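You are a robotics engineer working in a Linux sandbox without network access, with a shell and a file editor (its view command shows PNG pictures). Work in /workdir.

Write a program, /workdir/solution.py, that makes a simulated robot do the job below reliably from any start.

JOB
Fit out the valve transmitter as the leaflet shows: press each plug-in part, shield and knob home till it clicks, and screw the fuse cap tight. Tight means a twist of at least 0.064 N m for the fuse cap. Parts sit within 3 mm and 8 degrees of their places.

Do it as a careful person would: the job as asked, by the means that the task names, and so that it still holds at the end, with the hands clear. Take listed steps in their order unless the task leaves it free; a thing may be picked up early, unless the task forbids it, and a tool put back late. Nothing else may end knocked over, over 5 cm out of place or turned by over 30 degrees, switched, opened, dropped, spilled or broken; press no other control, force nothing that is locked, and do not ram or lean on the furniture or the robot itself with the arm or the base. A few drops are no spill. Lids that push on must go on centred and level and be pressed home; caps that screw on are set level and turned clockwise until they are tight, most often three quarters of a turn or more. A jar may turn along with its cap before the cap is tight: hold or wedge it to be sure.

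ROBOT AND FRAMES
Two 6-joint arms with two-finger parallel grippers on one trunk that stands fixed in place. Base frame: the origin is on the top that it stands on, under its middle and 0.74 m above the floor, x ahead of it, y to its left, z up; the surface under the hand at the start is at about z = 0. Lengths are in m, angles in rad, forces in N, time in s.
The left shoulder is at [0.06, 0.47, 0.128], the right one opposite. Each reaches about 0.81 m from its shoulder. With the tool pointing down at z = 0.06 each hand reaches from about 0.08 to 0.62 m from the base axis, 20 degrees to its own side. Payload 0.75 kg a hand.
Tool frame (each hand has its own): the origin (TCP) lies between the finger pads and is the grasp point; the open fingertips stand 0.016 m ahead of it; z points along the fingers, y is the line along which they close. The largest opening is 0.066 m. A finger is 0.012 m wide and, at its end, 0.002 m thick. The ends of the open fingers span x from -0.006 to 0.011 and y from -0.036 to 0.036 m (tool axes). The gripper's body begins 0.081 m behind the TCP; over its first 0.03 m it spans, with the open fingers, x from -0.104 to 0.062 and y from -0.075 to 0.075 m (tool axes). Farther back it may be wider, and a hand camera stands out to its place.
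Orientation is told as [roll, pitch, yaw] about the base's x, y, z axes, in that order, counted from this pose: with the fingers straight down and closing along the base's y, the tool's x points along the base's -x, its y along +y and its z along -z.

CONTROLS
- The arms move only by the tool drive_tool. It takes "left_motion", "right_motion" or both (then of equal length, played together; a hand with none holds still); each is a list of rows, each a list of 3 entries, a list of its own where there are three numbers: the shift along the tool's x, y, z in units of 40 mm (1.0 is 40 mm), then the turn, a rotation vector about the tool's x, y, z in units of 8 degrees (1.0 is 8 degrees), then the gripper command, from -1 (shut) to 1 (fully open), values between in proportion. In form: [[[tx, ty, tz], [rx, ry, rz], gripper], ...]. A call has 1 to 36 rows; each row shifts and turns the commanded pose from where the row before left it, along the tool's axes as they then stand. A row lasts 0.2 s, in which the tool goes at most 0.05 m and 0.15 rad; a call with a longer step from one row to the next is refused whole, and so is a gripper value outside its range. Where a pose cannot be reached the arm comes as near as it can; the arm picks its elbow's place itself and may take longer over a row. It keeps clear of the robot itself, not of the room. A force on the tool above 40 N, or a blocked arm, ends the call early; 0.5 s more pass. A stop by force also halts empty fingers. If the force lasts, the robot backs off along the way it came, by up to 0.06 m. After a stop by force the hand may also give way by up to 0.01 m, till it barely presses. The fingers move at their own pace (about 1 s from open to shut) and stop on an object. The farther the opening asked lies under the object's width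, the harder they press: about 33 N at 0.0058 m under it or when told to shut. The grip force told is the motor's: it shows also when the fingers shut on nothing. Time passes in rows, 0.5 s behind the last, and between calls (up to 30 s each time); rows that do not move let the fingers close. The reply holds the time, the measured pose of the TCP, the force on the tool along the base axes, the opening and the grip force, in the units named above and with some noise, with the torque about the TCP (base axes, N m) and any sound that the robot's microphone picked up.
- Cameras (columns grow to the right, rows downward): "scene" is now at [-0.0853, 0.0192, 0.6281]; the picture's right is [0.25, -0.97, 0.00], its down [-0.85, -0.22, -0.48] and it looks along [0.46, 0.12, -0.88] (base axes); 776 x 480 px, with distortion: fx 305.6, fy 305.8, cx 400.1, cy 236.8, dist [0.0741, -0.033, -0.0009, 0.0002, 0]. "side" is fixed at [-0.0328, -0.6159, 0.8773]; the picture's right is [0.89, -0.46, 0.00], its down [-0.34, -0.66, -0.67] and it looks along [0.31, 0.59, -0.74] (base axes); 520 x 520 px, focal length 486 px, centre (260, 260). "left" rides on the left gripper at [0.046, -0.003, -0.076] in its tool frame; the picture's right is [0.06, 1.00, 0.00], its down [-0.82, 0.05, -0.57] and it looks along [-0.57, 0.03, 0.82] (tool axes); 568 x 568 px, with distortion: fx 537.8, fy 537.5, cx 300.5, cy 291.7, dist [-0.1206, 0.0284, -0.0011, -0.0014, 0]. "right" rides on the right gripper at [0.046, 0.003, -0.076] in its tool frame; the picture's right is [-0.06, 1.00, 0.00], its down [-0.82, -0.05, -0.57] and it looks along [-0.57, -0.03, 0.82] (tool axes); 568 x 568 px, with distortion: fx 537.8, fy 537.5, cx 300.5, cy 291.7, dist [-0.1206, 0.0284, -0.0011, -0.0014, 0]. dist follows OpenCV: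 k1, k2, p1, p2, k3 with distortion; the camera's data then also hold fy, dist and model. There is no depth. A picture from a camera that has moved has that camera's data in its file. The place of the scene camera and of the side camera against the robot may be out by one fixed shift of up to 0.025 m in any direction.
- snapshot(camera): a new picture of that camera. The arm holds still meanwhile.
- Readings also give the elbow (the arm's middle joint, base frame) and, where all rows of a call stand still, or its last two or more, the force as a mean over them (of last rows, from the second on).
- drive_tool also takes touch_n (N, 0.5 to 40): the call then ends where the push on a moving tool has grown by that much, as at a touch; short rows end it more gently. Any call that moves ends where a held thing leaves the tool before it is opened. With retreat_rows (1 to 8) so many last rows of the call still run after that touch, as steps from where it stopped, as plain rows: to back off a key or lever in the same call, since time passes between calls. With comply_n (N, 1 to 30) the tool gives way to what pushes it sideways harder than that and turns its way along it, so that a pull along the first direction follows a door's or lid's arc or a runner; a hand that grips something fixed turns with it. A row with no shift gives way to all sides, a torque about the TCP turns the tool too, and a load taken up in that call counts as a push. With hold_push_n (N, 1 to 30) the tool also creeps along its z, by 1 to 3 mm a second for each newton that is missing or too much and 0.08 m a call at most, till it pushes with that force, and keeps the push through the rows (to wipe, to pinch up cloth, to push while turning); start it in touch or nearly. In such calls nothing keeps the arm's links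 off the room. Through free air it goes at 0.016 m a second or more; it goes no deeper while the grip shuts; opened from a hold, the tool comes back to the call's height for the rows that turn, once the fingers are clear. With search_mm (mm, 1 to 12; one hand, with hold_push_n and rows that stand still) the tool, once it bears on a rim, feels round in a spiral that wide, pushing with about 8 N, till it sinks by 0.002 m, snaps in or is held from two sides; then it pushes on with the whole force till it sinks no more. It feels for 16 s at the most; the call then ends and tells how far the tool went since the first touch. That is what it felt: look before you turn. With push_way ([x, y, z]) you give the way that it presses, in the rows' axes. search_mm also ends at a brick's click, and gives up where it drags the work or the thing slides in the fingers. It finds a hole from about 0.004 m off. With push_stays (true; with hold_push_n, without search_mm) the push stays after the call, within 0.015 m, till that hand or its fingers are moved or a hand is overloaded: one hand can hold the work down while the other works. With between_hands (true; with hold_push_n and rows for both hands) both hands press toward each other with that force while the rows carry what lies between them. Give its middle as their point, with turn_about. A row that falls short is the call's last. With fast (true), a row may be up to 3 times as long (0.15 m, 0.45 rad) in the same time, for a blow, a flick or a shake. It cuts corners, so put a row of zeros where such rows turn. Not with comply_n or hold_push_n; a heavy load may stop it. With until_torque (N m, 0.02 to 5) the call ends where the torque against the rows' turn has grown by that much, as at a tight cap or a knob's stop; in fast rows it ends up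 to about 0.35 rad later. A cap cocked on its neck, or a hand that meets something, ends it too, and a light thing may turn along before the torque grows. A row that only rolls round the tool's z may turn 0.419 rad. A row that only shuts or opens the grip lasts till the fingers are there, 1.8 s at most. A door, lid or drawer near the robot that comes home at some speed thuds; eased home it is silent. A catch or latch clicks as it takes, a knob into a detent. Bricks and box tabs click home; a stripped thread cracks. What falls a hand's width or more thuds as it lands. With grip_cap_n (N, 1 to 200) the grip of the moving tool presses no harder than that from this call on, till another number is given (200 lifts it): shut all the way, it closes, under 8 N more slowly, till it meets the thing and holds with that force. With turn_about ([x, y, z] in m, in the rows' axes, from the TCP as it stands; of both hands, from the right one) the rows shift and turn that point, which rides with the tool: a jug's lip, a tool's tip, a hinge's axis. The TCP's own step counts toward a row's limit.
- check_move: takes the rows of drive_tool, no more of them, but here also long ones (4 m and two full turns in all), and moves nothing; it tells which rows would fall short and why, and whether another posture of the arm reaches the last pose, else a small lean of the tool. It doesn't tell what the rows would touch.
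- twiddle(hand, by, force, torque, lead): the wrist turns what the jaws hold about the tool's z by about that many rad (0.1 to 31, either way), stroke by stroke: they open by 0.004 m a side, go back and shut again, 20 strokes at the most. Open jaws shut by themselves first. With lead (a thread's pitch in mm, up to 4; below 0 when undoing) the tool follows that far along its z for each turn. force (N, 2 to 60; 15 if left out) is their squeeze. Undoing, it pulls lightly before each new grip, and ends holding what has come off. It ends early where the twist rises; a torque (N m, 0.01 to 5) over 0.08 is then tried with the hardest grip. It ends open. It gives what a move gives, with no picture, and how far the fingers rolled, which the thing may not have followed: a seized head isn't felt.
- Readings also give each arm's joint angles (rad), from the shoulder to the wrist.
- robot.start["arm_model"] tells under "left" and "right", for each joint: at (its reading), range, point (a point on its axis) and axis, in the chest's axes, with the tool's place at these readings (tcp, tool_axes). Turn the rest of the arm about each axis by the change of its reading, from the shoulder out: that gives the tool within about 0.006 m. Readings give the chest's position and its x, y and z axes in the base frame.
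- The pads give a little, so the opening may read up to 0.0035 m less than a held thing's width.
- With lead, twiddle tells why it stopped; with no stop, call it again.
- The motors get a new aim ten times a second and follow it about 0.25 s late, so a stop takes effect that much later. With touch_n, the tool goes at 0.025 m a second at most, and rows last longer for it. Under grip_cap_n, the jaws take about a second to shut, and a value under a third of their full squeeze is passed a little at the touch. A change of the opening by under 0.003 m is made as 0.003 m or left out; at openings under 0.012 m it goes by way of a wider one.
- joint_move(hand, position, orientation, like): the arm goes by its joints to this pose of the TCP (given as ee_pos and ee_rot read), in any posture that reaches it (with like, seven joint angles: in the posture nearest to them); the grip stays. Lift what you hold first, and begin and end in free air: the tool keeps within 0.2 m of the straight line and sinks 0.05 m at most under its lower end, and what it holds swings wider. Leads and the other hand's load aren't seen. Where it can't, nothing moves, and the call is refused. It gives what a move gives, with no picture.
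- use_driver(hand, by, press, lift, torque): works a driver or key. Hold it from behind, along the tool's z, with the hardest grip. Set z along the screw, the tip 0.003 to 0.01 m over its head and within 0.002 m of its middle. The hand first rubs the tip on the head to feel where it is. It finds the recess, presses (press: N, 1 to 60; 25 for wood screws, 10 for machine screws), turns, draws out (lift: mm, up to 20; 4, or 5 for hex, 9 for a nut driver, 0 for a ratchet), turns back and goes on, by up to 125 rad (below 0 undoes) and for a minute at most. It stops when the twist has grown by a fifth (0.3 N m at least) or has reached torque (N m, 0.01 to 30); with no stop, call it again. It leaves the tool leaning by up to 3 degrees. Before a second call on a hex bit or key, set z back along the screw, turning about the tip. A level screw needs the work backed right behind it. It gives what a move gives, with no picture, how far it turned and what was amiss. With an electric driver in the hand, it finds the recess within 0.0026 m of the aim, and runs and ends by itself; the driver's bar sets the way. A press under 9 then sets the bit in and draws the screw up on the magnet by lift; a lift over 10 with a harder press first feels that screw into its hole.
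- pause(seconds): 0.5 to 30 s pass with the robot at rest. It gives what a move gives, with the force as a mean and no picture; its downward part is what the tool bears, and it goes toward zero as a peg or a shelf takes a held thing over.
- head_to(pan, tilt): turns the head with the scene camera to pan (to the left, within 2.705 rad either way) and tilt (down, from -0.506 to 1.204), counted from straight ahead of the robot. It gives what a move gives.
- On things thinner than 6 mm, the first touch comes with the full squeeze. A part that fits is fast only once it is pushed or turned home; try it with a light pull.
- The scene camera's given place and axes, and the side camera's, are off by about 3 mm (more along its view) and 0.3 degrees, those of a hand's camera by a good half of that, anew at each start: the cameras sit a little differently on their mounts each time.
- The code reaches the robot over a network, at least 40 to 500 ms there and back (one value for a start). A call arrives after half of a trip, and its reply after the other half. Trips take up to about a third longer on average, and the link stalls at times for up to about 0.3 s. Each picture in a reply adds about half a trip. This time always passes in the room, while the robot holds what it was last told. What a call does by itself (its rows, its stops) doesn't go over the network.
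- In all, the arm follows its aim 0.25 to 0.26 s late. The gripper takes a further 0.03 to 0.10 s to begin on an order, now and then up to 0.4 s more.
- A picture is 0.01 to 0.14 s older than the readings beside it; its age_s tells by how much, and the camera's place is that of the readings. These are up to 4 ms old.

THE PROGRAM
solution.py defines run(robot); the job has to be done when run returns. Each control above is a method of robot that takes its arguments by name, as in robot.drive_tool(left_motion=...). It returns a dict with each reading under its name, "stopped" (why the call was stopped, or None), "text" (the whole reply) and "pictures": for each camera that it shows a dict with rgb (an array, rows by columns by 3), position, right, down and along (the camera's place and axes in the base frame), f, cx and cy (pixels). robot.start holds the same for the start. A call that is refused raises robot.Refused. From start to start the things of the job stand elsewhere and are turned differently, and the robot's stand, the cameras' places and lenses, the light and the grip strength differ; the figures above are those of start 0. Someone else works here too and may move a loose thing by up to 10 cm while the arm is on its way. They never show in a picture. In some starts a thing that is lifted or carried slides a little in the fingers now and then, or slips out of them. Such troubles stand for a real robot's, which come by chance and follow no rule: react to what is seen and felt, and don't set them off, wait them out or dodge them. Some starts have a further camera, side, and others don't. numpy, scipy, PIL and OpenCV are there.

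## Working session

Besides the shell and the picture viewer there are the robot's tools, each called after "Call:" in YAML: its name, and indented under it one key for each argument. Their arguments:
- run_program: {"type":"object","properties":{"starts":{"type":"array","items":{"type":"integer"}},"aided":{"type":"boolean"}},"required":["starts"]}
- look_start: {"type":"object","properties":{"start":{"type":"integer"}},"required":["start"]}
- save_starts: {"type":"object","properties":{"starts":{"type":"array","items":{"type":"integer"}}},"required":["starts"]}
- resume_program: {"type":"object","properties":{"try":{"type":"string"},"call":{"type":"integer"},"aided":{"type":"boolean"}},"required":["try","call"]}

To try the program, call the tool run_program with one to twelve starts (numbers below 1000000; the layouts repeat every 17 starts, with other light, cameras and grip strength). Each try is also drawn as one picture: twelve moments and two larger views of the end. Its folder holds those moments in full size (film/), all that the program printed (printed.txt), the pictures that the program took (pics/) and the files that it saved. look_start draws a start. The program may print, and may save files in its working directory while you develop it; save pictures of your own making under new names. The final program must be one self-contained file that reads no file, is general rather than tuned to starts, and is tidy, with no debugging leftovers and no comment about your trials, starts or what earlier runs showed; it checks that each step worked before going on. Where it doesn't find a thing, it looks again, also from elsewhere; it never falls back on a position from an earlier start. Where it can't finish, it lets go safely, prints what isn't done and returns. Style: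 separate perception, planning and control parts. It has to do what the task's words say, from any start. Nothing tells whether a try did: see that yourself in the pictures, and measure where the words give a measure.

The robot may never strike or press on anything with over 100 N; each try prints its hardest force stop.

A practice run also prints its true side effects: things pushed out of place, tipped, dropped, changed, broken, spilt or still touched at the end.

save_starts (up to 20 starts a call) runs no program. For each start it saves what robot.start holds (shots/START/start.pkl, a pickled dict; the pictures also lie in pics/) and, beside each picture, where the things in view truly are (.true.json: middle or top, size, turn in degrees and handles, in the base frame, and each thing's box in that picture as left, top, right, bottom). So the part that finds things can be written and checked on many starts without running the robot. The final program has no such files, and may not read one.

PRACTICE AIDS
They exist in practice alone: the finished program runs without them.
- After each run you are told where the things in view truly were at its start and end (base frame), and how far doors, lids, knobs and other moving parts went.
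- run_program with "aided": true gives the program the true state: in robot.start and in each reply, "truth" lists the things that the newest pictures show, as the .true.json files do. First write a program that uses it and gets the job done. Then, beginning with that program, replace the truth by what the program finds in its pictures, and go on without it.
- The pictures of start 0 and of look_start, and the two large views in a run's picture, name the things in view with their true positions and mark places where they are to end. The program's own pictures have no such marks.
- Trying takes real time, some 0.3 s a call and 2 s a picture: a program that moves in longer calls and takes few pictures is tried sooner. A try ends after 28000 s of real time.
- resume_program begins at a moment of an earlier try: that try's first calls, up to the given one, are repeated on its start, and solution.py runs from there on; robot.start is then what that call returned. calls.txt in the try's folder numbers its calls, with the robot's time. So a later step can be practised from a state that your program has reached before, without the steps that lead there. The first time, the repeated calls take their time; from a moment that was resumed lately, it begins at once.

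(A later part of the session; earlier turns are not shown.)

```bash
cd /workdir && sed -n 108,116p src/o_grasps.py; sed -n 205,262p src/p_routes.py; cat dev/sub.py; awk '/STEP 14/,/STEP 15/' runs/047_start135/out.txt | grep -v -e settle -e 'HEARD \[\]' -e travel | cut -c1-150 | sed 's/  */ /g' | grep -v "sink 0" | head -120
```

```text
def setback_costs(side, tools, setbacks):
    """What speaks against tool poses that are like those at which something went wrong."""
    unlike = [np.linalg.norm((tools - tool)[:, :3] * (3, 3, 3, 25), axis=(1, 2)) for its_side, tool in setbacks if its_side == side]
    return 5 * np.exp(-np.square(unlike)).sum(0)


def like_turns(kind, finely=False):
        return costs + TIGHT_PUSH * (gaps < LEAST_GAP)

    def ways_to_push(self, part, run):
        """For each arm and fingertip, the best way to push a part by this much that a narrowing search finds."""
        random, (least, most) = np.random.default_rng(self.nudges[part.kind.name]), TOUCH_RANGE
        for spaces, aside in itertools.product(zip(self.spaces(), self.spaces([part])), (0, -1, 1)):
            choices, opening = random.uniform(least, most, (4000, 6)), abs(aside) * FULL_OPENING
            for spread in (0.12, 0.07, 0.04, 0.02):
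                tools = touches_of(part, run, choices, aside)
                costs = self.push_costs(spaces, tools, run, opening, False) + choices[:, :3] ** 2 @ (3, 1e4, 8)
                best = np.argsort(costs)[:16]
                choices = np.clip(random.normal(np.repeat(choices[best], 30, 0), spread * np.minimum(most - least, 2)), least, most)
            if costs.min() < TIGHT_PUSH:
                yield Nudge(part, spaces[0].side, tools[best[0]], opening, False, run, costs.min())

    def ways_to_draw(self, part, runs):
        """For each arm and each of the runs, the best way to pinch a standing part and draw it along."""
        opening = 2 * max(part.kind.half) * MM + 0.012
        tools = pinches_of(part, opening)
        flaws = 5 * tools[:, Z, Y] ** 2
        for spaces in zip(self.spaces(), self.spaces([part])):
            best = np.argsort(self.push_costs(spaces, tools, np.zeros(3), opening, True) + flaws)[:200]
            for index, run in enumerate(runs):
                costs = self.push_costs(spaces, tools[best], run, opening, True) + flaws[best]
                if costs.min() < TIGHT_PUSH:
                    yield index, Nudge(part, spaces[0].side, tools[best[costs.argmin()]], opening, True, run, costs.min())

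    def outlook(self, part, run):
        """How badly a part is placed for taking it up after a push, or after a few more that go the same way."""
        balls, solids = part_balls(part.kind, part.pose), self.bench.solids([part]) + STAND_SOLIDS
        shares = np.array([0, 0.3, 1, 1.5, 2, 2.5, 3, 3.5, 4])
        gaps = gap_to_solids(balls[:, :3] + shares[:, None, None] * run, balls[:, 3], solids, np.ones(len(shares)))
        free = shares[np.minimum.accumulate(gaps) > min(gaps[0], 0.004) - 0.001].max()
        awkward = 2 * TOO_AWKWARD
        for pushes in range(1, int(free) + 1):
            if awkward > AWKWARD + 3 * pushes:
                awkward = min(awkward, self.pick_cost(part, moved=0.8 * pushes * run) + 4 * (pushes - 1))
        is_lost = awkward > TOO_AWKWARD and run[X] < 0 and part.middle[X] < 0.1     # the arms do not reach behind them
        return awkward / 3 - 30 * gaps[1:3].sum() if free >= 1 and not is_lost else np.inf

    def nudge(self, part):
        """A way to push a part to where it is easier to take up; None if there is none."""
        self.nudges[part.kind.name] += 1
        if part.posture == "racked" or self.nudges[part.kind.name] > MOST_NUDGES:
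            return None
        runs = NUDGE_LENGTH * spin(Z, np.arange(16) * np.pi / 8)[:, :3, X]
        outlooks = [self.outlook(part, run) for run in runs]
        options = [(np.inf, None)]
        if part.posture == "standing":
            options += [(outlooks[index] + nudge.cost - SWERVE_COST, nudge) for index, nudge in self.ways_to_draw(part, runs)]
        for index in np.argsort(outlooks):
            if outlooks[index] + 1.5 < min(cost for cost, _ in options):
                options += [(outlooks[index] + nudge.cost, nudge) for nudge in self.ways_to_push(part, runs[index])]
        return min(options, key=lambda option: option[0])[1]

    def make_room(self, part):
        """A move that takes away a neighbour which keeps the hand from a part, or else a nudge of the part itself."""
        others = [other for other in self.bench.loose_parts() if other is not part]
def path(f):return f if f.startswith('/') else '/workdir/src/'+f+('' if f.endswith('.py') else '.py')
def sub(f,a,b,c=1):
    p=path(f)
    s=open(p).read();assert s.count(a)>=1,(f,a);open(p,'w').write(s.replace(a,b) if c==0 else s.replace(a,b,c))
def cut(f,a,b,new):
    p=path(f);s=open(p).read();i=s.index(a);j=s.index(b,i) if b else len(s);open(p,'w').write(s[:i]+new+s[j:])
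STEP 14 red crystal #787 clicks 0
 track [64.6 64.6 61.2 64.5] [array([0.3, 0.4, 0.4]), array([0.4, 0.4, 0.4]), array([0.4, 0.4, 1.9]), array([ 0.4, 0.4, -1.1])]
 track [66.6 66.6 66.3 65.2] [array([-0.2, 0.3, -0.2]), array([-0.2, 0.3, -0.2]), array([-0.3, 0.3, 1.4]), array([-0.2, 0.4, -1.9])]
 way round red crystal 0.313 0.987 0.988
 examine red crystal 0.987 2
MOVE #792 t=1897.6 red crystal lying [ 442. -381.6 5.4] right tau -60 [-14. 0. 28.] -> racked [ 283.7 -311.1 10.5] cost 31.339 35.0 35.0 cpu 
 track [64.8 64.8 60.3 57.5] [array([-0.3, -0.1, -0.1]), array([-0.3, -0.1, -0.1]), array([-0.3, -0.1, 1.6]), array([-0.4, -0.2, -2. ])]
 before grasp 0.648 0.872 [ 0.4 -0.1 -0.2 1.3 0.2 0. ]
 TRUE pre #794 [ 0.3 2.4 -0.1] (90, 81.0) 90.041
 way round red crystal 0.488 0.873 0.873
 shut 17.9 19.0 [-0.7 -0.5 -1. ] [-0.6 -0.3 -0.7]
 in hand 0.557 [ 0.3 -0. -0.3 0.8 -0.1 -0.3]
 in hand 0.554 [ 0.2 -0. -0.3 0.7 -0. -0.3]
 TRUE ref #802 [ 0.6 2.8 -0. ] (90, 81.0) 90.092
 slide 0.0 [0. 0.] 0.485 0.485 0.485 down [-0.5 0.9]
 in hand 0.59 [ 0.4 0. -0.2 0.6 -0.1 -0.1]
 TRUE held #804 [ 0.5 2.3 -0.1] (89, 81.0) 89.323
 slide 0.0 [0. 0.] 0.352 0.352 0.412 down [0.9 0.5]
 in hand 0.593 [ 0.6 0.1 -0.4 0.4 -0.1 0.1]
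 TRUE held #806 [-0.4 1.5 -1.3] (2, -151.0) 0.071
 chassis [-0.2 -0.1] 0.497 12
 hover [ 0.4 0.3 10.8 -2. -3.4 3. ]
 OUTCOME home [ 283.7 -311.1 10.5]
 let go
MOVE #813 t=1958.7 red crystal racked [ 283.7 -311.1 22.5] right tau 20 [ 0. 5. 33.] -> fitted [290. 106.8 54. ] cost 12.311 25.0 25.0 cpu 235
 track [40.6 31.8 51.6 47.9] [array([-0.3, 0.6, 0.4]), array([-1.1, -0.9, 16.6]), array([-1.8, -0.1, 1.7]), array([-1.7, -0.3, 0.5])]
 before grasp 0.516 0.608 [ -0.4 -2. 0.1 -34.1 -31.4 29.3]
 TRUE pre #816 [ 1.1 2.4 -1.6] (0, -151.0) 2.656
 shut 7.8 9.0 [-1. -0.4 0.4] [-0.8 -0.3 0.4]
 in hand 0.191 [ 0. -0.2 -0. -0. -0. 0.1]
 in hand 0.194 [ 0. 0.1 -0. 0.1 -0. -0. ]
 TRUE ref #825 [ 2.2 2.3 -1.6] (3, -149.0) 2.693
 slide 0.0 [0. 0.] 0.201 0.201 0.276 down [-0.4 0.9]
 in hand 0.162 [-0. -0.2 0.3 -0.6 0. -0. ]
 TRUE held #827 [ 1.5 1.7 -1.8] (3, -149.0) 2.543
 slide 0.0 [0. 0.] 0.098 0.098 0.187 down [-0.3 0.9]
 in hand 0.19 [ 0. -0.3 0. -0.2 -0. 0.1]
 TRUE held #829 [-3.5 -2. -1.4] (2, 89.0) 0.096
 chassis [-0.3 -0.1] 0.859 88
 hover [-0.2 0. 10.1 -1.9 1.6 -3.7]
 sink 3 [ 0. -2.1 5.4 -10.8 3.7 2. ] [-1.1 -2. 5.7]
 sink 6 [ -0.1 -2.1 5.4 -10.8 3.7 2. ] [1.5 2.6 8.4]
 sink 9 [-0.1 -2.1 5.3 -6.8 3.6 0.9] [ 0.7 3.9 10.6]
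 OUTCOME blocked [290. 106.8 54. ]
 slide 0.0 [0. 0.] 0.199 0.199 0.233 down [-0.3 0.9]
 in hand 0.187 [ 0. 0.4 -0.3 7.9 -0. 0.1]
 TRUE held #840 [-3.6 -2.9 -0.6] (8, 90.0) 0.223
 chassis [ 0.2 -0.3] 0.871 83
 hover [-0.7 0.1 9.9 -1.8 2.5 -1.1]
 sink 3 [ 0.2 -0.9 7.9 -8.8 3.7 -0.1] [-0.6 -0.3 7.1]
 sink 6 [ 0.2 -1. 7.9 -8.9 1.8 -1.4] [-2.3 -5.6 5.7]
 sink 9 [ 0.3 -1. 7.7 -8.8 1.8 1.6] [ 3.5 7.3 12.6]
 sink 12 [ 0.3 -1.1 7.8 -8.8 3.6 2.9] [ 4. 11.5 16. ]
 OUTCOME blocked [290. 106.8 54. ]
 slide 0.0 [-1.5 4.5] 0.2 0.139 0.211 down [-0.3 0.9]
 in hand 0.202 [ 0. -0.1 0.1 -1.9 -0.4 0.2]
 TRUE held #855 [-3.3 -4.1 5.1] (18, 90.0) 0.188
 ADAPT [ 2.4 0. -4.6 0. 2.7 -0. ]
 slide 0.0 [0. 0.] 0.233 0.233 0.247 down [-0.3 0.9]
 in hand 0.216 [ 0. -1. -0.1 -0.3 -0.2 0.1]
 TRUE held #857 [-4.2 -4.3 4.6] (18, 90.0) 0.018
 chassis [-0.1 -0.1] 0.866 87
 hover [0.2 1. 9.6 3.2 0.5 1.5]
 sink 3 [-0.7 -0.3 3.8 -3.8 0.7 -1.1] [-3.1 -6.3 2.9]
 sink 6 [-0.5 -1.1 3.1 -6.8 0.8 0. ] [-3.6 -3.4 5.5]
 sink 9 [-0.6 -1.2 3.1 -4.8 0.7 -0.1] [-3.1 -5.9 7.5]
 sink 12 [-0.5 -1.2 3. -4.8 0.7 2. ] [ 0.7 3. 12.4]
 sink 15 [-0.5 -1.3 3. -4.8 0.7 1.9] [ 4.7 10.4 17.8]
 sink 18 [-0.5 -1.8 2.9 -4.8 3.5 0.9] [ 0.2 2.7 15. ]
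 sink 21 [-0.4 -2.1 2.5 -4.8 1.6 1.6] [-0.3 0.6 16.8]
 sink 24 [-0.2 -2.4 1.7 -4.8 0.7 2.9] [ 5.7 17.4 25.9]
 OUTCOME silent [290. 106.8 54. ]
 let go
 press left [[-100. 0.8 0. ]
 [ 0.8 100. 0. ]
 [ 0. 0. -100. ]]
 press 0 [ 0.2 -0.9 -0.7 2.8 0.5 2.5] [-2.8 2.7 0.4]
 press 0 [ 0.3 -1.1 -0.9 2.8 0.5 2.4] [-0.7 0.4 5.1]
 press 6 [ 0.6 -1.9 -1.8 -4.5 -3. 2.1] [ 2.7 -4.3 15.6]
 press 12 [ 0.4 -1.9 -2. -4.6 -4. 2. ] [ 3.7 -5.9 18.2]
 press 18 [ 0.2 -1.9 -2.2 -6.8 -4.9 3.8] [ 5.6 -7.5 21.6]
 press 24 [ -0. -1.8 -2.4 -11.9 -7.5 1.5] [ 6.5 -9.2 29.5]
 STOPPED stopped in row 3 (left hand): the force on the tool passed its limit at 40 N (the readings are from after the stop); the commanded pose is 
MOVE #889 t=2104.0 red crystal racked [290. 106.8 66. ] right tau -25 [-0. -1. 33.] -> racked [ 284.1 -263.1 10.5] cost 28.359 25.0 25.0 cpu 258
 track [31.7 35.7 29.7 33.5] [array([-0.3, -0.1, -0.3]), array([-0.5, -2.4, 0.2]), array([-8.5, -2.1, 31.6]), array([-0.7, -2.1, -7.9])]
 before grasp 0.317 0.343 [ -0.4 -0.8 0.3 -55.8 11. -5.2]
 TRUE pre #892 [-4.7 3.4 1.8] (60, 81.0) 3.256
 shut 7.8 9.0 [-0.9 -0.4 0.3] [-0.8 -0.4 0.5]
 in hand 0.27 [ 0.4 0.6 0.2 0.2 -3.4 1.3]
 in hand 0.252 [ 0.4 0.6 0.5 0.2 -3.1 1.2]
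 TRUE ref #903 [-2.8 3.3 1.6] (60, 82.0) 3.152
 slide 0.0 [0. 0.] 0.16 0.16 0.16 down [0.4 0.9]
 in hand 0.21 [ 0. -0.6 -0.5 -0.2 0.2 0. ]
 TRUE held #905 [-3.8 3.4 1.3] (60, 82.0) 2.9
 slide 0.0 [0. 0.] 0.178 0.178 0.21 down [0.4 0.9]
 in hand 0.208 [ 0.1 -0.1 -0.2 -0. -1.6 0.1]
 TRUE held #907 [-2.3 2.4 1.6] (57, 128.0) 0.234
 chassis [ 0. -0.] 0.0 0
 hover [-0.9 0.1 9.2 3. 3.8 4.1]
 OUTCOME home [ 284.1 -263.1 10.5]
 let go
MOVE #914 t=2179.6 red crystal racked [ 284.1 -263.1 22.5] right tau -25 [-0. -1. 33.] -> fitted [290. 106.8 54. ] cost 12.213 25.0 25.0 cpu 263
 track [65. 65.1 52. 64.4] [array([-0.6, -0.7, -0. ]), array([-0.7, -0.6, 0.1]), array([ -2. , -2.2, -18. ]), array([-0.6, -0.4, -1.5])]
 before grasp 0.65 0.827 [-1.1 -0.1 -0.1 -1.7 18.1 -0. ]
 TRUE pre #917 [-2.5 2.8 -1.4] (49, 130.0) 1.042
 shut 7.8 9.0 [-0.9 -0.2 0.1] [-0. -0.2 0.5]
 in hand 0.329 [-0.2 0.1 0.3 -0. 1.6 -0.7]
 in hand 0.348 [-0.2 0. 0.3 -0. 1.8 -0.7]
 TRUE ref #926 [-2.2 2.1 -0.7] (49, 134.0) 1.039
 slide 0.0 [0. 0.] 0.301 0.301 0.308 down [0.4 0.9]
 in hand 0.374 [ 0.1 0.3 0. 0.1 -1.1 0.3]
 TRUE held #928 [-1.4 2.7 -0.8] (49, 134.0) 1.017
 slide 0.0 [0. 0.] 0.229 0.229 0.249 down [0.4 0.9]
 in hand 0.36 [-0.1 -0.3 -0. -0.1 2. -0.2]
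 TRUE held #930 [-3.2 2.5 -1. ] (49, 88.0) 0.262
 chassis [-0.3 0.2] 0.832 53
 hover [-0.1 -0.4 8.1 0.2 1.2 -2.3]
 sink 3 [ 0. 1.3 2.7 8.2 0.9 -1.8] [-2.5 -2.6 5.2]
 sink 6 [-0. 1.4 2.6 8.1 -0.9 -2.7] [-1.4 -2.6 8.7]
 sink 9 [-0. 1.2 2.7 7.1 -0.8 0.3] [-1.2 -1.9 7.4]
```

```bash
cd /workdir && awk '/STEP 14/,/STEP 15/' runs/047_start135/out.txt | grep -e MOVE -e "TRUE" -e OUTCOME -e examine -e TROUBLE -e STOPPED -e HEARD.*snap -e "before grasp" -e ADAPT -e search| cut -c1-130 | sed 's/  */ /g' | tail -n +30; grep -n "TRUE" dev/job.py | head; cat src/j_hold.py
```

```text
MOVE #914 t=2179.6 red crystal racked [ 284.1 -263.1 22.5] right tau -25 [-0. -1. 33.] -> fitted [290. 106.8 54. ] cost 12.213
 before grasp 0.65 0.827 [-1.1 -0.1 -0.1 -1.7 18.1 -0. ]
 TRUE pre #917 [-2.5 2.8 -1.4] (49, 130.0) 1.042
 TRUE ref #926 [-2.2 2.1 -0.7] (49, 134.0) 1.039
 TRUE held #928 [-1.4 2.7 -0.8] (49, 134.0) 1.017
 TRUE held #930 [-3.2 2.5 -1. ] (49, 88.0) 0.262
 OUTCOME silent [290. 106.8 54. ]
 STOPPED stopped in row 3 (left hand): the force on the tool passed its limit at 40 N (the readings are from after the stop); th
MOVE #969 t=2283.5 red crystal racked [290. 106.8 66. ] right tau -25 [-0. -1. 33.] -> racked [ 284.1 -263.1 10.5] cost 28.359
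 before grasp 0.341 0.376 [ -0.8 -0.8 -0. -18.3 -40.7 -6.1]
 TRUE pre #972 [-3.7 4.7 2. ] (53, 78.0) 2.555
 TRUE ref #981 [-3.6 4.6 1.6] (52, 81.0) 2.384
 TRUE held #983 [-3.8 4.7 1.5] (52, 82.0) 2.486
 TRUE held #985 [-1.3 1.9 1.2] (51, 130.0) 0.274
 OUTCOME home [ 284.1 -263.1 10.5]
MOVE #992 t=2351.3 red crystal racked [ 284.1 -263.1 22.5] right tau -25 [-0. -1. 33.] -> fitted [290. 106.8 54. ] cost 12.213
 before grasp 0.648 0.82 [-0.7 -0.1 -0. -2.6 1.1 16.9]
 TRUE pre #995 [-1.6 2.7 -1.5] (50, 129.0) 0.163
 TRUE ref #1004 [-2. 2.9 -1.8] (50, 129.0) 0.277
 TRUE held #1006 [-2.2 3.4 -1.8] (50, 129.0) 0.272
 TRUE held #1008 [-3.3 3. -1. ] (50, 83.0) 0.297
 OUTCOME silent [290. 106.8 54. ]
 STOPPED stopped in row 3 (left hand): the force on the tool passed its limit at 40 N (the readings are from after the stop); th
MOVE #1048 t=2456.8 red crystal racked [290. 106.8 66. ] right tau -25 [-0. -1. 33.] -> racked [ 284.1 -263.1 10.5] cost 28.35
 before grasp 0.404 0.483 [-1.5 -0.5 0.1 10.9 50.2 -0.5]
 TRUE pre #1051 [-3. 4.8 1. ] (50, 90.0) 2.943
 TRUE ref #1060 [-3.7 4.5 1.2] (50, 92.0) 3.007
 TRUE held #1062 [-3.9 4.1 0.4] (50, 91.0) 2.658
 TRUE held #1064 [-3.2 3.3 0.7] (51, 133.0) 0.028
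 OUTCOME home [ 284.1 -263.1 10.5]
MOVE #1072 t=2530.2 red crystal racked [ 284.1 -263.1 22.5] right tau -25 [-0. -1. 33.] -> fitted [290. 106.8 54. ] cost 12.21
 before grasp 0.601 0.749 [-0.5 -0.2 -0.1 -0.2 3.6 16.3]
 TRUE pre #1075 [-2.9 3.6 -1.4] (48, 133.0) 0.208
 TRUE ref #1084 [-2.3 3. -1.9] (47, 137.0) 0.393
 TRUE held #1086 [-3.9 3.4 -0.5] (47, 136.0) 0.145
 TRUE held #1088 [-3.5 5.1 -1. ] (47, 91.0) 0.167
 OUTCOME silent [290. 106.8 54. ]
 STOPPED stopped in row 3 (left hand): the force on the tool passed its limit at 41 N (the readings are from after the stop); th
MOVE #1124 t=2628.7 red crystal racked [290. 106.8 66. ] right tau -25 [-0. -1. 33.] -> racked [ 284.1 -263.1 10.5] cost 28.35
 before grasp 0.49 0.406 [ -0.3 -0.2 -0.1 6.7 -66.3 -7.4]
 TRUE pre #1127 [-7. 1.4 1.1] (32, 90.0) 3.816
 TRUE ref #1136 [-3.4 0.8 0.7] (4, 90.0) 3.644
 TRUE held #1138 [-4.1 0.6 0.3] (4, 90.0) 3.875
 TRUE held #1140 [-0.8 0.7 -0.5] (1, 135.0) 0.222
 OUTCOME home [ 284.1 -263.1 10.5]
MOVE #1148 t=2696.9 red crystal racked [ 284.1 -263.1 22.5] right tau -25 [-0. -1. 33.] -> fitted [290. 106.8 54. ] cost 12.21
 before grasp 0.589 0.685 [-0.4 -0. -0. 1.4 15.1 -4.6]
 TRUE pre #1151 [ 0.1 1.4 -1.5] (0, 135.0) 0.868
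 TRUE ref #1160 [-0.9 0.7 -1.5] (1, 135.0) 0.829
 TRUE held #1162 [-0.5 1.7 -1.4] (1, 135.0) 0.617
 TRUE held #1164 [-3.6 1.2 -1. ] (1, 90.0) 0.046
 HEARD snap
 OUTCOME home [290. 106.8 54. ]
25:                if t:_trace('   TRUE',a[1],'#%d'%p.n,t[0]*1e3,t[1:],np.degrees(np.arccos(a[3][0][1][2,2])))


# ======================================================================
# Perception: how a part sits in the fingers
# ======================================================================

IN_HAND = (0.0012, 0.0012, 0.0005, 0.01, 0.01)
FIRM_TWIST, LOOSE_TWIST = 0.005, 0.02
HAND_SLACK = np.array([0.0001] * 3 + [0.0005] * 3)
SLIDES = np.stack(np.meshgrid(*[np.arange(-12, 12.1, 0.5) * MM] * 2), -1).reshape(-1, 2)
TWISTS = np.arange(-12, 12.1, 1.5) * DEG


def finger_plane(tool):
    """A frame between the pads, in whose x-y plane a held part can slide."""
    return tool @ shift(z=0.007) @ spin(X, np.pi / 2)


def squeezed(kind, held):
    """A part's pose in the tool frame once the pads have squared it up and brought it to the middle."""
    centre = (held @ (0, 0, inverse(held)[Z, 3], 1))[:3]
    if kind.is_round:
        held = aligned(held, Z, unit(held[:3, Z] * (1, 0, 1)), centre)
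    else:
        across = np.abs(held[Y, :3]).argmax()
        held = aligned(held, across, np.array([0, np.sign(held[Y, across]), 0]), centre)
    return shift(y=-centre[Y]) @ held


def is_gripped_amiss(kind, picture, tool, pose):
    """Whether a part that has just been gripped looks to be well away from a pose, along the gap between the fingers."""
    way, steps = unit(np.cross(tool[:3, Y], UP)), np.arange(-45, 46)
    scores = np.array([outline_match(kind, [picture], [shift(*step * MM * way) @ pose], ()) for step in steps])
    return scores[np.abs(steps) >= 10].max() > 1.25 * scores[np.abs(steps) <= 1].max()


class FineEdges:
    """For eight directions, how far edges stand out from those round them, in the straightened picture at half size."""

    def __init__(self, picture):
        tones, blocked = (cv2.undistort(image, picture.lens, picture.distortion)
                          for image in (picture.tones, picture.blocked.astype(np.uint8)))
        tones = cv2.resize(tones, None, fx=0.5, fy=0.5, interpolation=cv2.INTER_AREA)
        gx, gy = cv2.Sobel(tones, -1, 1, 0) / 8, cv2.Sobel(tones, -1, 0, 1) / 8
        maps = []
        for angle in np.arange(8) * np.pi / 8:
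            c, s = np.float32(np.cos(angle)), np.float32(np.sin(angle))
            ends = [(round(4 + way * c), round(4 + way * s)) for way in (-3, 3)]
            stroke = cv2.line(np.zeros((9, 9), np.float32), *ends, 1.0)
            across = np.linalg.norm(cv2.filter2D(c * gy - s * gx, -1, stroke / stroke.sum()), axis=2)
            edge = np.maximum(across - 1.2 * cv2.blur(np.linalg.norm(c * gx + s * gy, axis=2), (3, 3)), 0)
            edge /= edge + 4
            maps.append(cv2.GaussianBlur(edge, (0, 0), 0.7) - cv2.GaussianBlur(edge, (0, 0), 3))
        self.maps = np.array(maps) * np.pad(blocked[6:-6:2, 6:-6:2] == 0, 3)
        self.focal, self.centre = picture.lens[0, 0] / 2, picture.lens[:2, 2] / 2 - 0.25

    def on_part(self, kind, view):
        """The clearest edges on a part at a pose in the camera's frame: points on it, directions and weights."""
        strengths = self.maps.max(0)
        rows, columns = np.nonzero(strengths > 0.08)
        rays = np.c_[(np.c_[columns, rows] - self.centre) / self.focal, np.ones(len(rows))]
        depth, nearest, least = (np.full(len(rays), 0.02) for _ in range(3))
        for _ in range(30):
            distance = np.min([solid.distance(rays * depth[:, None]) for solid in part_solids(kind, view)], axis=0)
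            nearest, least = np.where(distance < least, depth, nearest), np.minimum(distance, least)
            depth = depth + np.clip(distance, 0, 0.02) / 1.2
        strengths, ways = strengths[rows, columns], self.maps.argmax(0)[rows, columns]
        kept = np.flatnonzero(least < 0.0007)
        kept = kept[np.argsort(-strengths[kept])]
        kept = kept[np.sort(np.unique(np.c_[rows, columns][kept] // 3, axis=0, return_index=True)[1])][:350]
        weights = strengths[kept] / np.sqrt(np.bincount(ways[kept], strengths[kept], 8)[ways[kept]] + 1)
        return move_points(inverse(view), rays[kept] * nearest[kept, None]), ways[kept], weights / (weights.sum() + 0.5)

    def match(self, points, ways, weights):
        """How well each set of points (m, n, 3) in the camera's frame lies on edges that run the given ways."""
        cells = points[..., :2] * (np.float32(self.focal) / points[..., 2:]) + np.float32(self.centre + 0.5)
        cells = np.clip(cells, 0, self.maps.shape[1] - 1).astype(np.int32)
        return self.maps[ways, cells[..., 1], cells[..., 0]] @ weights


class Hold:
    """A part's pose in the tool frame, followed from picture to picture by the edges that it showed last."""

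    def __init__(self, kind, picture, tool, guesses):
        self.kind = kind
        fits = [self.fit(picture, tool, tool @ squeezed(kind, guess)) for guess in guesses]
        self.adopt(picture, FineEdges(picture), tool, max(fits, key=lambda fit: fit[1])[0])

    def fit(self, picture, tool, guess, is_disturbed=False):
        twist = LOOSE_TWIST if is_disturbed or self.kind.name == "output valve" else FIRM_TWIST     # which is heavy
        prior = pose_prior(self.kind, guess, finger_plane(tool), (*IN_HAND, twist))
        pose = fit_views([picture], self.kind.outline, guess, prior, (2, 1.4, 1), (), HAND_SLACK)[1][0]
        evidence = mean_evidence(picture, self.kind.outline, pose)
        trace("   in hand", evidence, to_vector(inverse(guess) @ pose) * 1e3)
        return pose if evidence > LEAST_EVIDENCE else guess, evidence

    def adopt(self, picture, edges, tool, pose):
        self.pose = inverse(tool) @ pose
        points, _, tangents = edge_samples(picture, self.kind.outline, pose)
        self.outline = points, direction_bins(tangents), np.full(len(points), 1 / (len(points) + 15))
        self.imprint = edges.on_part(self.kind, inverse(picture.pose) @ pose)

    def follow(self, picture, tool, was_pushed):
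        """Takes in a new picture, in which the part may have slid or twisted; the more likely so after a push."""
        edges, plane, into = FineEdges(picture), finger_plane(tool), inverse(picture.pose)
        twisted = plane @ spin(Z, TWISTS) @ inverse(plane) @ tool @ self.pose
        slides = np.float32(SLIDES @ (into @ plane)[:3, :2].T)[:, None]
        outline, imprint = (np.array([edges.match(np.float32(seen) + slides, ways, weights)
                                      for seen in move_points(into @ twisted, points)])
                            for points, ways, weights in (self.outline, self.imprint))
        far, unmoved = np.linalg.norm(SLIDES, axis=1) / MM, (len(TWISTS) // 2, len(SLIDES) // 2)
        outline[unmoved] = outline[unmoved[0], far < 1.2].max()     # the last fit may have been a little off
        scores = outline + imprint
        doubts = 0.012 * np.abs(TWISTS[:, None]) / DEG + 0.004 * far + (0.1 if was_pushed else 0.38)
        doubts[unmoved] = 0
        twist, slide = np.unravel_index((scores / max(scores.max(), 0.2) - doubts).argmax(), scores.shape)
        trace("   slide", TWISTS[twist] / DEG, SLIDES[slide] * 1e3, scores[twist, slide], scores[unmoved], scores.max(), "down", -tool[2, [0, 2]])
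        guess = shift(*plane[:3, :2] @ SLIDES[slide]) @ twisted[twist]
        self.adopt(picture, edges, tool, self.fit(picture, tool, guess, was_pushed or (twist, slide) != unmoved)[0])
```

```bash
cd /workdir && sed -n 1,200p src/p_routes.py; sed -n 258,301p src/p_routes.py
```

```text
# ======================================================================
# Planning: which part to move, with which hand, and where to
# ======================================================================

PARKED = {"left": np.array([0.0, -0.35, 1.55, 0, 1.7, 0]), "right": np.array([-0.3, -0.35, 1.55, 0, 1.7, 0])}
MOVE_COST = 7.0
AWKWARD, TOO_AWKWARD = 9.0, 14.0
NUDGE_LENGTH, MOST_NUDGES, TIGHT_PUSH = 0.032, 10, 20.0
SWERVE_COST = 5.0       # a standing part swerves from a finger that pushes it, which it cannot do in a pinch
STANDS_ALONE = ("shield", "cooler", "fuse cap", "knob")


@dataclass
class Move:
    """One part taken up by one arm and put down again; cost is that of its whole way to its seat."""
    part: Part
    side: str
    grasp: np.ndarray
    width: float
    start: Stance
    place: Place
    end: Stance
    cost: float
    pick_cost: float


@dataclass
class Nudge:
    """One part slid along the table: pushed by the shut fingertips or by one of the open fingers, or pinched and drawn."""
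    part: Part
    side: str
    tool: np.ndarray
    opening: float
    is_pinch: bool
    run: np.ndarray
    cost: float


class Planner:
    def __init__(self, bench):
        self.bench = bench
        self.open_seats = leaflet_steps()
        self.setbacks = []      # (side, tool pose) pairs at which something went wrong
        self.nudges = Counter()
        self.brought_out = []   # parts that were moved so that their ends could be seen

    def spaces(self, without=(), filled=()):
        """Each arm's free space, leaving out some parts, and as it will be once some seats are filled."""
        calibration = self.bench.calibration
        solids = self.bench.solids(without)
        solids += [solid for seat in filled for solid in part_solids(KINDS[seat.kind], seat.pose(self.bench.chassis))]
        return [FreeSpace(calibration.kinematics[side], calibration.offsets[side], 0.0, solids, PARKED[OTHER_SIDE[side]])
                for side in SIDES]

    def accesses(self, spaces, kind, place):
        return [Access(space, kind, place, grasps_of(kind.name), self.setbacks) for space in spaces]

    def seat_place(self, seat):
        lowest = seat.depth + 0.002 if KINDS[seat.kind].pins or seat.kind == "fuse" else 0.002
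        return Place(seat.pose(self.bench.chassis), "fitted", seat.lift, lowest, seat=seat)

    def present_place(self, part):
        if part.seat:
            return replace(self.seat_place(part.seat), pose=part.pose, slant=0.3)
        return Place(part.pose, part.posture, 0.016 * (part.posture == "racked"), slant=0.55)

    def free_spots(self, part, count=9):
        """Well spread spots on the table with room all round."""
        bench = self.bench
        points = bench.open_table(0.02)
        solids = bench.solids([part]) + STAND_SOLIDS
        room = np.min([solid.distance(points) for solid in solids], axis=0) - (part.kind.height / 2 + part.kind.pins) * MM
        reach = np.min([np.linalg.norm((points - SHOULDER[side])[:, :2], axis=1) for side in SIDES], axis=0)
        merit = np.minimum(room, 0.05) - 0.1 * np.abs(reach - 0.33)
        merit[(room < 0.015) | (reach < 0.2) | (points[:, X] < 0.1) | (np.abs(points[:, Y]) > 0.53)] = -1
        spots = []
        while len(spots) < count and merit.max() > -1:
            spots.append(points[merit.argmax()] * (1, 1, 0))
            merit[np.linalg.norm((points - spots[-1])[:, :2], axis=1) < 0.11] = -1
        return spots

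    def resting_places(self, part):
        """Where a part can be put down to be taken up in another way."""
        kind, bench, places = part.kind, self.bench, []
        for spot in self.free_spots(part):
            places += [Place(shift(*spot) @ spin(Z, turn) @ resting_pose(kind, "lying"), "lying", cost=0.5)
                       for turn in np.arange(12) * 30 * DEG]
            if kind.name in STANDS_ALONE:
                places.append(Place(shift(*spot), "standing", cost=0.5))
        others = [other for other in bench.parts if other is not part]
        for x, y, rim in RACK_HOLES.get(kind.name, ()):
            pose = bench.chassis @ shift(x * MM, y * MM, (RACK_FLOOR + kind.pins) * MM)
            if all(other.solids()[0].distance(pose[:3, 3]) > max(kind.half) * MM + 0.008 for other in others):
                depth = (rim - RACK_FLOOR) * MM
                turns = [0] if kind.is_round else np.arange(0, 360 / len(like_turns(kind)), 15) * DEG
                places += [Place(pose @ spin(Z, turn), "racked", depth, depth + (2 - kind.pins) * MM, 4.0) for turn in turns]
        return places

    def route(self, part, seat, places=(), filled=None):
        """The first move on the best way to a seat, if need be by way of the places; None if there is no way.

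        With `filled`, the seats that will be taken by then, the part only goes to one of the places for now.
        """
        kind, grasps, spaces = part.kind, grasps_of(part.kind.name), self.spaces([part])
        goal = self.seat_place(seat)
        source = self.accesses(spaces, kind, self.present_place(part))
        stops = [self.accesses(spaces if filled is None else self.spaces([part], filled), kind, goal)]
        stops += [self.accesses(spaces, kind, place) for place in places]
        places = [goal, *places]
        for own, final in zip(source, stops[0]):
            own.check(np.isfinite(final.costs) if len(places) == 1 else None)
            final.check(np.isfinite(own.costs) if len(places) == 1 else None)
        taking = np.array([access.costs for access in source]) + grasps.costs + MOVE_COST
        while True:
            at = np.array([[access.costs for access in stop] for stop in stops])
            extra = np.array([place.cost for place in places])
            onward = np.r_[0, np.full(len(places) - 1, np.inf)]
            putting = at + np.where(np.arange(len(places))[:, None, None] == 0, grasps.press_costs, 0)
            for _ in range(3):
                holding = (putting + onward[:, None, None]).min(0)
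                onward[1:] = ((at + grasps.costs + holding).min((1, 2)) + MOVE_COST + extra)[1:]
            ending = putting + onward[:, None, None]
            first = taking + ending[(filled is not None):].min(0, initial=np.inf)
            if not np.isfinite(first.min()):
                return None
            arm, grasp = np.unravel_index(first.argmin(), first.shape)
            legs = [((filled is not None) + ending[(filled is not None):, arm, grasp].argmin(), arm, grasp)]
            used = [stops[legs[0][0]][arm]]
            while legs[-1][0] != 0 and len(legs) < 5:
                stop = legs[-1][0]
                next_arm, next_grasp = np.unravel_index((at[stop] + grasps.costs + ending.min(0)).argmin(), first.shape)
                legs.append((ending[:, next_arm, next_grasp].argmin(), next_arm, next_grasp))
                used += [stops[stop][next_arm], stops[legs[-1][0]][next_arm]]
            unchecked = [access for access in used if not access.checked]
            if not unchecked:
                return Move(part, SIDES[arm], grasps.poses[grasp], grasps.widths[grasp], source[arm].stance(grasp),
                            places[legs[0][0]], used[0].stance(grasp), first.min(), taking[arm, grasp] - MOVE_COST)
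            for access in set(unchecked):
                access.check()

    def redirect(self, move, grasp, places):
        """The move as it has to be if the part is really held in this grasp, to the best of the places; or None."""
        grasps = Grasps(grasp[None], np.array([move.width]), np.zeros(1), np.zeros(1))
        space = self.spaces([move.part])[SIDES.index(move.side)]
        options = [(Access(space, move.part.kind, place, grasps, self.setbacks), place) for place in places]
        for access, _ in options:
            access.check()
        options = [(access, place) for access, place in options if np.isfinite(access.costs[0])]
        if not options:
            return None
        access, place = min(options, key=lambda option: option[0].costs[0] + option[1].cost)
        return replace(move, grasp=grasp, place=place, end=access.stance(0))

    def way_to_table(self, move, grasp):
        """As redirect, to anywhere on the table, and from as little above it as will do."""
        places = [place for place in self.resting_places(move.part) if place.posture != "racked"]
        raised = ([replace(place, pose=shift(z=drop) @ place.pose, slant=0.3) for place in places]
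                  for drop in (0, 0.004, 0.01, 0.02))
        return next(filter(None, (self.redirect(move, grasp, choice) for choice in raised)), None)

    def pick_cost(self, part, without=(), filled=(), moved=(0, 0, 0)):
        """How awkward it is at best to take a part up, if need be once it is moved by so much."""
        place = replace(self.present_place(part), pose=shift(*moved) @ self.present_place(part).pose)
        accesses = self.accesses(self.spaces([part, *without], filled), part.kind, place)
        for access in accesses:
            access.check()
        return min((access.costs + access.grasps.costs).min() for access in accesses)

    def pressing(self, part):
        """The side and the tool pose for pressing on top of a part; None if neither arm gets there."""
        presses = presses_of(part.kind)
        accesses = [Access(space, part.kind, Place(part.pose, part.posture), presses) for space in self.spaces([part])]
        for access in accesses:
            access.check()
        costs = np.array([access.costs + presses.costs for access in accesses])
        arm, press = np.unravel_index(costs.argmin(), costs.shape)
        if not np.isfinite(costs.min()):
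            return None
        return SIDES[arm], accesses[arm].stance(press).pose @ presses.poses[press]

    def seats_for(self, part):
        """The open seats at which a part is to be tried next."""
        seats = [seat for seat in self.open_seats if seat.kind == part.kind.name]
        if part.kind.name not in PAIRED:
            return seats[:1]
        return [seat for seat in seats if part.misfits[seat] == min(part.misfits[other] for other in seats)]

    def put_aside(self, part):
        """A move that takes a part to somewhere from where it can be fitted when its turn comes."""
        turn = [seat.kind for seat in self.open_seats].index(part.kind.name)
        return self.route(part, self.open_seats[turn], self.resting_places(part), self.open_seats[:turn])

    def push_costs(self, spaces, tools, run, opening, is_pinch):
        """How badly it suits to set the fingers down at each of the tool poses and push; above TIGHT_PUSH if not at all."""
        before, after = spaces
        gaps, guard_gaps = np.full(len(tools), 0.003), np.full(len(tools), 0.009)
        for space, share, height in ((before, 0, 0), (after, 1, 0), (before, 0, 0.015), (before, 0, 0.03), (after, 1, 0.03)):
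            left = np.flatnonzero(gaps > -0.006)
        return min(options, key=lambda option: option[0])[1]

    def make_room(self, part):
        """A move that takes away a neighbour which keeps the hand from a part, or else a nudge of the part itself."""
        others = [other for other in self.bench.loose_parts() if other is not part]
        others.sort(key=lambda other: other.solids()[0].distance(part.middle))
        count = next((count for count in range(4) if self.pick_cost(part, others[:count]) < TOO_AWKWARD), None)
        if count == 0:
            return None
        return next(filter(None, map(self.put_aside, others[:count or 0][::-1])), None) or self.nudge(part)

    def rescue(self, move):
        """A move that gets a part away before the given move would shut it in."""
        loose = self.bench.loose_parts()
        for part in loose:
            if part is not move.part and np.linalg.norm((part.middle - move.end.pose[:3, 3])[:2]) < 0.2:
                later = self.pick_cost(part, loose, [move.place.seat])
                if later > AWKWARD and self.pick_cost(part, loose) <= later - 3:
                    rescue = self.make_room(part) or self.put_aside(part)
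                    if rescue:
                        return rescue
        return None

    def bring_out(self, part):
        """A move that lays a part in the open, if its foot cannot be told from its top where it lies now."""
        if part.posture != "lying" or part.kind.marks is None or part.certainty > 0.1 or part in self.brought_out:
            return None
        self.brought_out.append(part)
        return self.put_aside(part)

    def next_move(self):
        """The next move towards the leaflet's first open step; None if there is none."""
        for part in self.bench.loose_parts():
            if part.seat or self.bench.is_on_deck(part):
                return self.put_aside(part)
        parts = [part for part in self.bench.loose_parts() if part.kind.name == self.open_seats[0].kind]
        pairs = [(part, self.seats_for(part)[0]) for part in parts]
        moves = [self.route(part, seat) for part, seat in pairs]
        if min((move.cost for move in moves if move), default=np.inf) > 2 * MOVE_COST + AWKWARD:
            moves = [self.route(part, seat, self.resting_places(part)) for part, seat in pairs]
        move = min(filter(None, moves), key=lambda candidate: candidate.cost, default=None)
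        if move is None or move.pick_cost > TOO_AWKWARD:
            return next(filter(None, map(self.make_room, parts)), move)
        return move.place.seat and (self.bring_out(move.part) or self.rescue(move)) or move
```

```bash
cd /workdir && grep -n "TOPPLED" src/*.py; awk '/^def find_toppled/,/^def find_askew/' src/i_detect.py | head -60; awk '/^def relocate/,/^def [a-z_]*\(.*XXXX/' src/i_detect.py | head -50; grep -n "SURE_SCORE\|LEAST_SCORE *=" src/i_detect.py | head -3
```

```text
src/i_detect.py:191:TOPPLED = shift(-4.8 * MM, 0, 4 * MM) @ spin(Y, 43 * DEG)      # a crystal that leans on the rim of a rack's hole
src/i_detect.py:352:    return [Part(kind, chassis @ shift(x * MM, y * MM, RACK_FLOOR * MM) @ spin(Z, turn) @ TOPPLED, "racked")
def find_toppled(part, pictures, bench):
    """The best match in close pictures for a part that stood in a rack and may have fallen over there."""
    near = [guess for guess in toppled_guesses(part.kind, bench.chassis) if guess.overlaps(part)]
    return max((appraise(guess, pictures, bench.screens_round(part)) for guess in near + [replace(part)]),
               key=lambda seen: seen.score)


def find_askew(kind, view, pictures, bench):
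def relocate(part, pictures, screens):
    """A part as it best matches close pictures, in which it may be some way from where it was thought to be."""
    guesses = [part.pose] + [slid_to(part, track(picture, part, screens)[0]) for picture in pictures]
    return max((appraise(replace(part, pose=guess), pictures, screens) for guess in guesses), key=lambda seen: seen.score)


# ======================================================================
# Perception: finding parts on the table
# ======================================================================

CELL = 0.0015
LEAST_SCORE, SURE_SCORE = 0.45, 0.72
LEVELS = np.array([0, 5, 10, 15, 20, 30, 38]) * MM
TOPPLED = shift(-4.8 * MM, 0, 4 * MM) @ spin(Y, 43 * DEG)      # a crystal that leans on the rim of a rack's hole


class TopView:
    """Edges and colours of many pictures, laid together on level planes over a patch of the table or of a fixture."""

    def __init__(self, pictures, low, high, screens, floor=0.0):
        self.x, self.y = np.meshgrid(*[np.arange(a, b, CELL) for a, b in zip(low[:2], high[:2])])
        self.floor, self.edges, self.colours = floor, [], []
        for height in floor + LEVELS:
            edges, colours = np.zeros((8,) + self.x.shape, np.float32), np.zeros(self.x.shape + (3,), np.float32)
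            weights = np.full(self.x.shape, 1e-3, np.float32)
            for picture in pictures:
                window, pixels, weight = self.coverage(picture, height, screens)
                if window is not None:
                    edges[(slice(None),) + window] += weight * oriented_edges(sample_image(picture.tones, pixels))
                    features = colour_features(sample_image(picture.rgb, pixels)) - picture.table
                    colours[window] += weight[..., None] * features
                    weights[window] += weight
            self.edges.append((255 * edges / (weights + 0.25)).round().astype(np.uint8))
            self.colours.append(colours / weights[..., None])

    def points(self, height):
        return np.stack(np.broadcast_arrays(self.x, self.y, height), -1)

    def coverage(self, picture, height, screens):
        """The cells that a picture shows at a height: their window, their pixels and how well they are seen."""
        coarse, eye = np.stack(np.broadcast_arrays(self.x[::4, ::4], self.y[::4, ::4], height), -1), picture.pose[:3, 3]
        steep = unit(eye - coarse)[..., Z]
        shows = picture.shows(picture.project(coarse)) & (steep > 0.6) & ((coarse - eye) @ picture.pose[:3, Z] > 0.03)
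        shows[shows] = ~screened(coarse[shows], eye, screens)
        if not shows.any():
            return None, None, None
        rows, columns = np.nonzero(shows)
        window = np.s_[4 * rows.min():4 * rows.max() + 1, 4 * columns.min():4 * columns.max() + 1]
        pixels = picture.project(np.stack(np.broadcast_arrays(self.x[window], self.y[window], height), -1))
        weight = np.kron(shows * steep ** 4, np.ones((4, 4)))[window] * picture.shows(pixels)
189:LEAST_SCORE, SURE_SCORE = 0.45, 0.72
```

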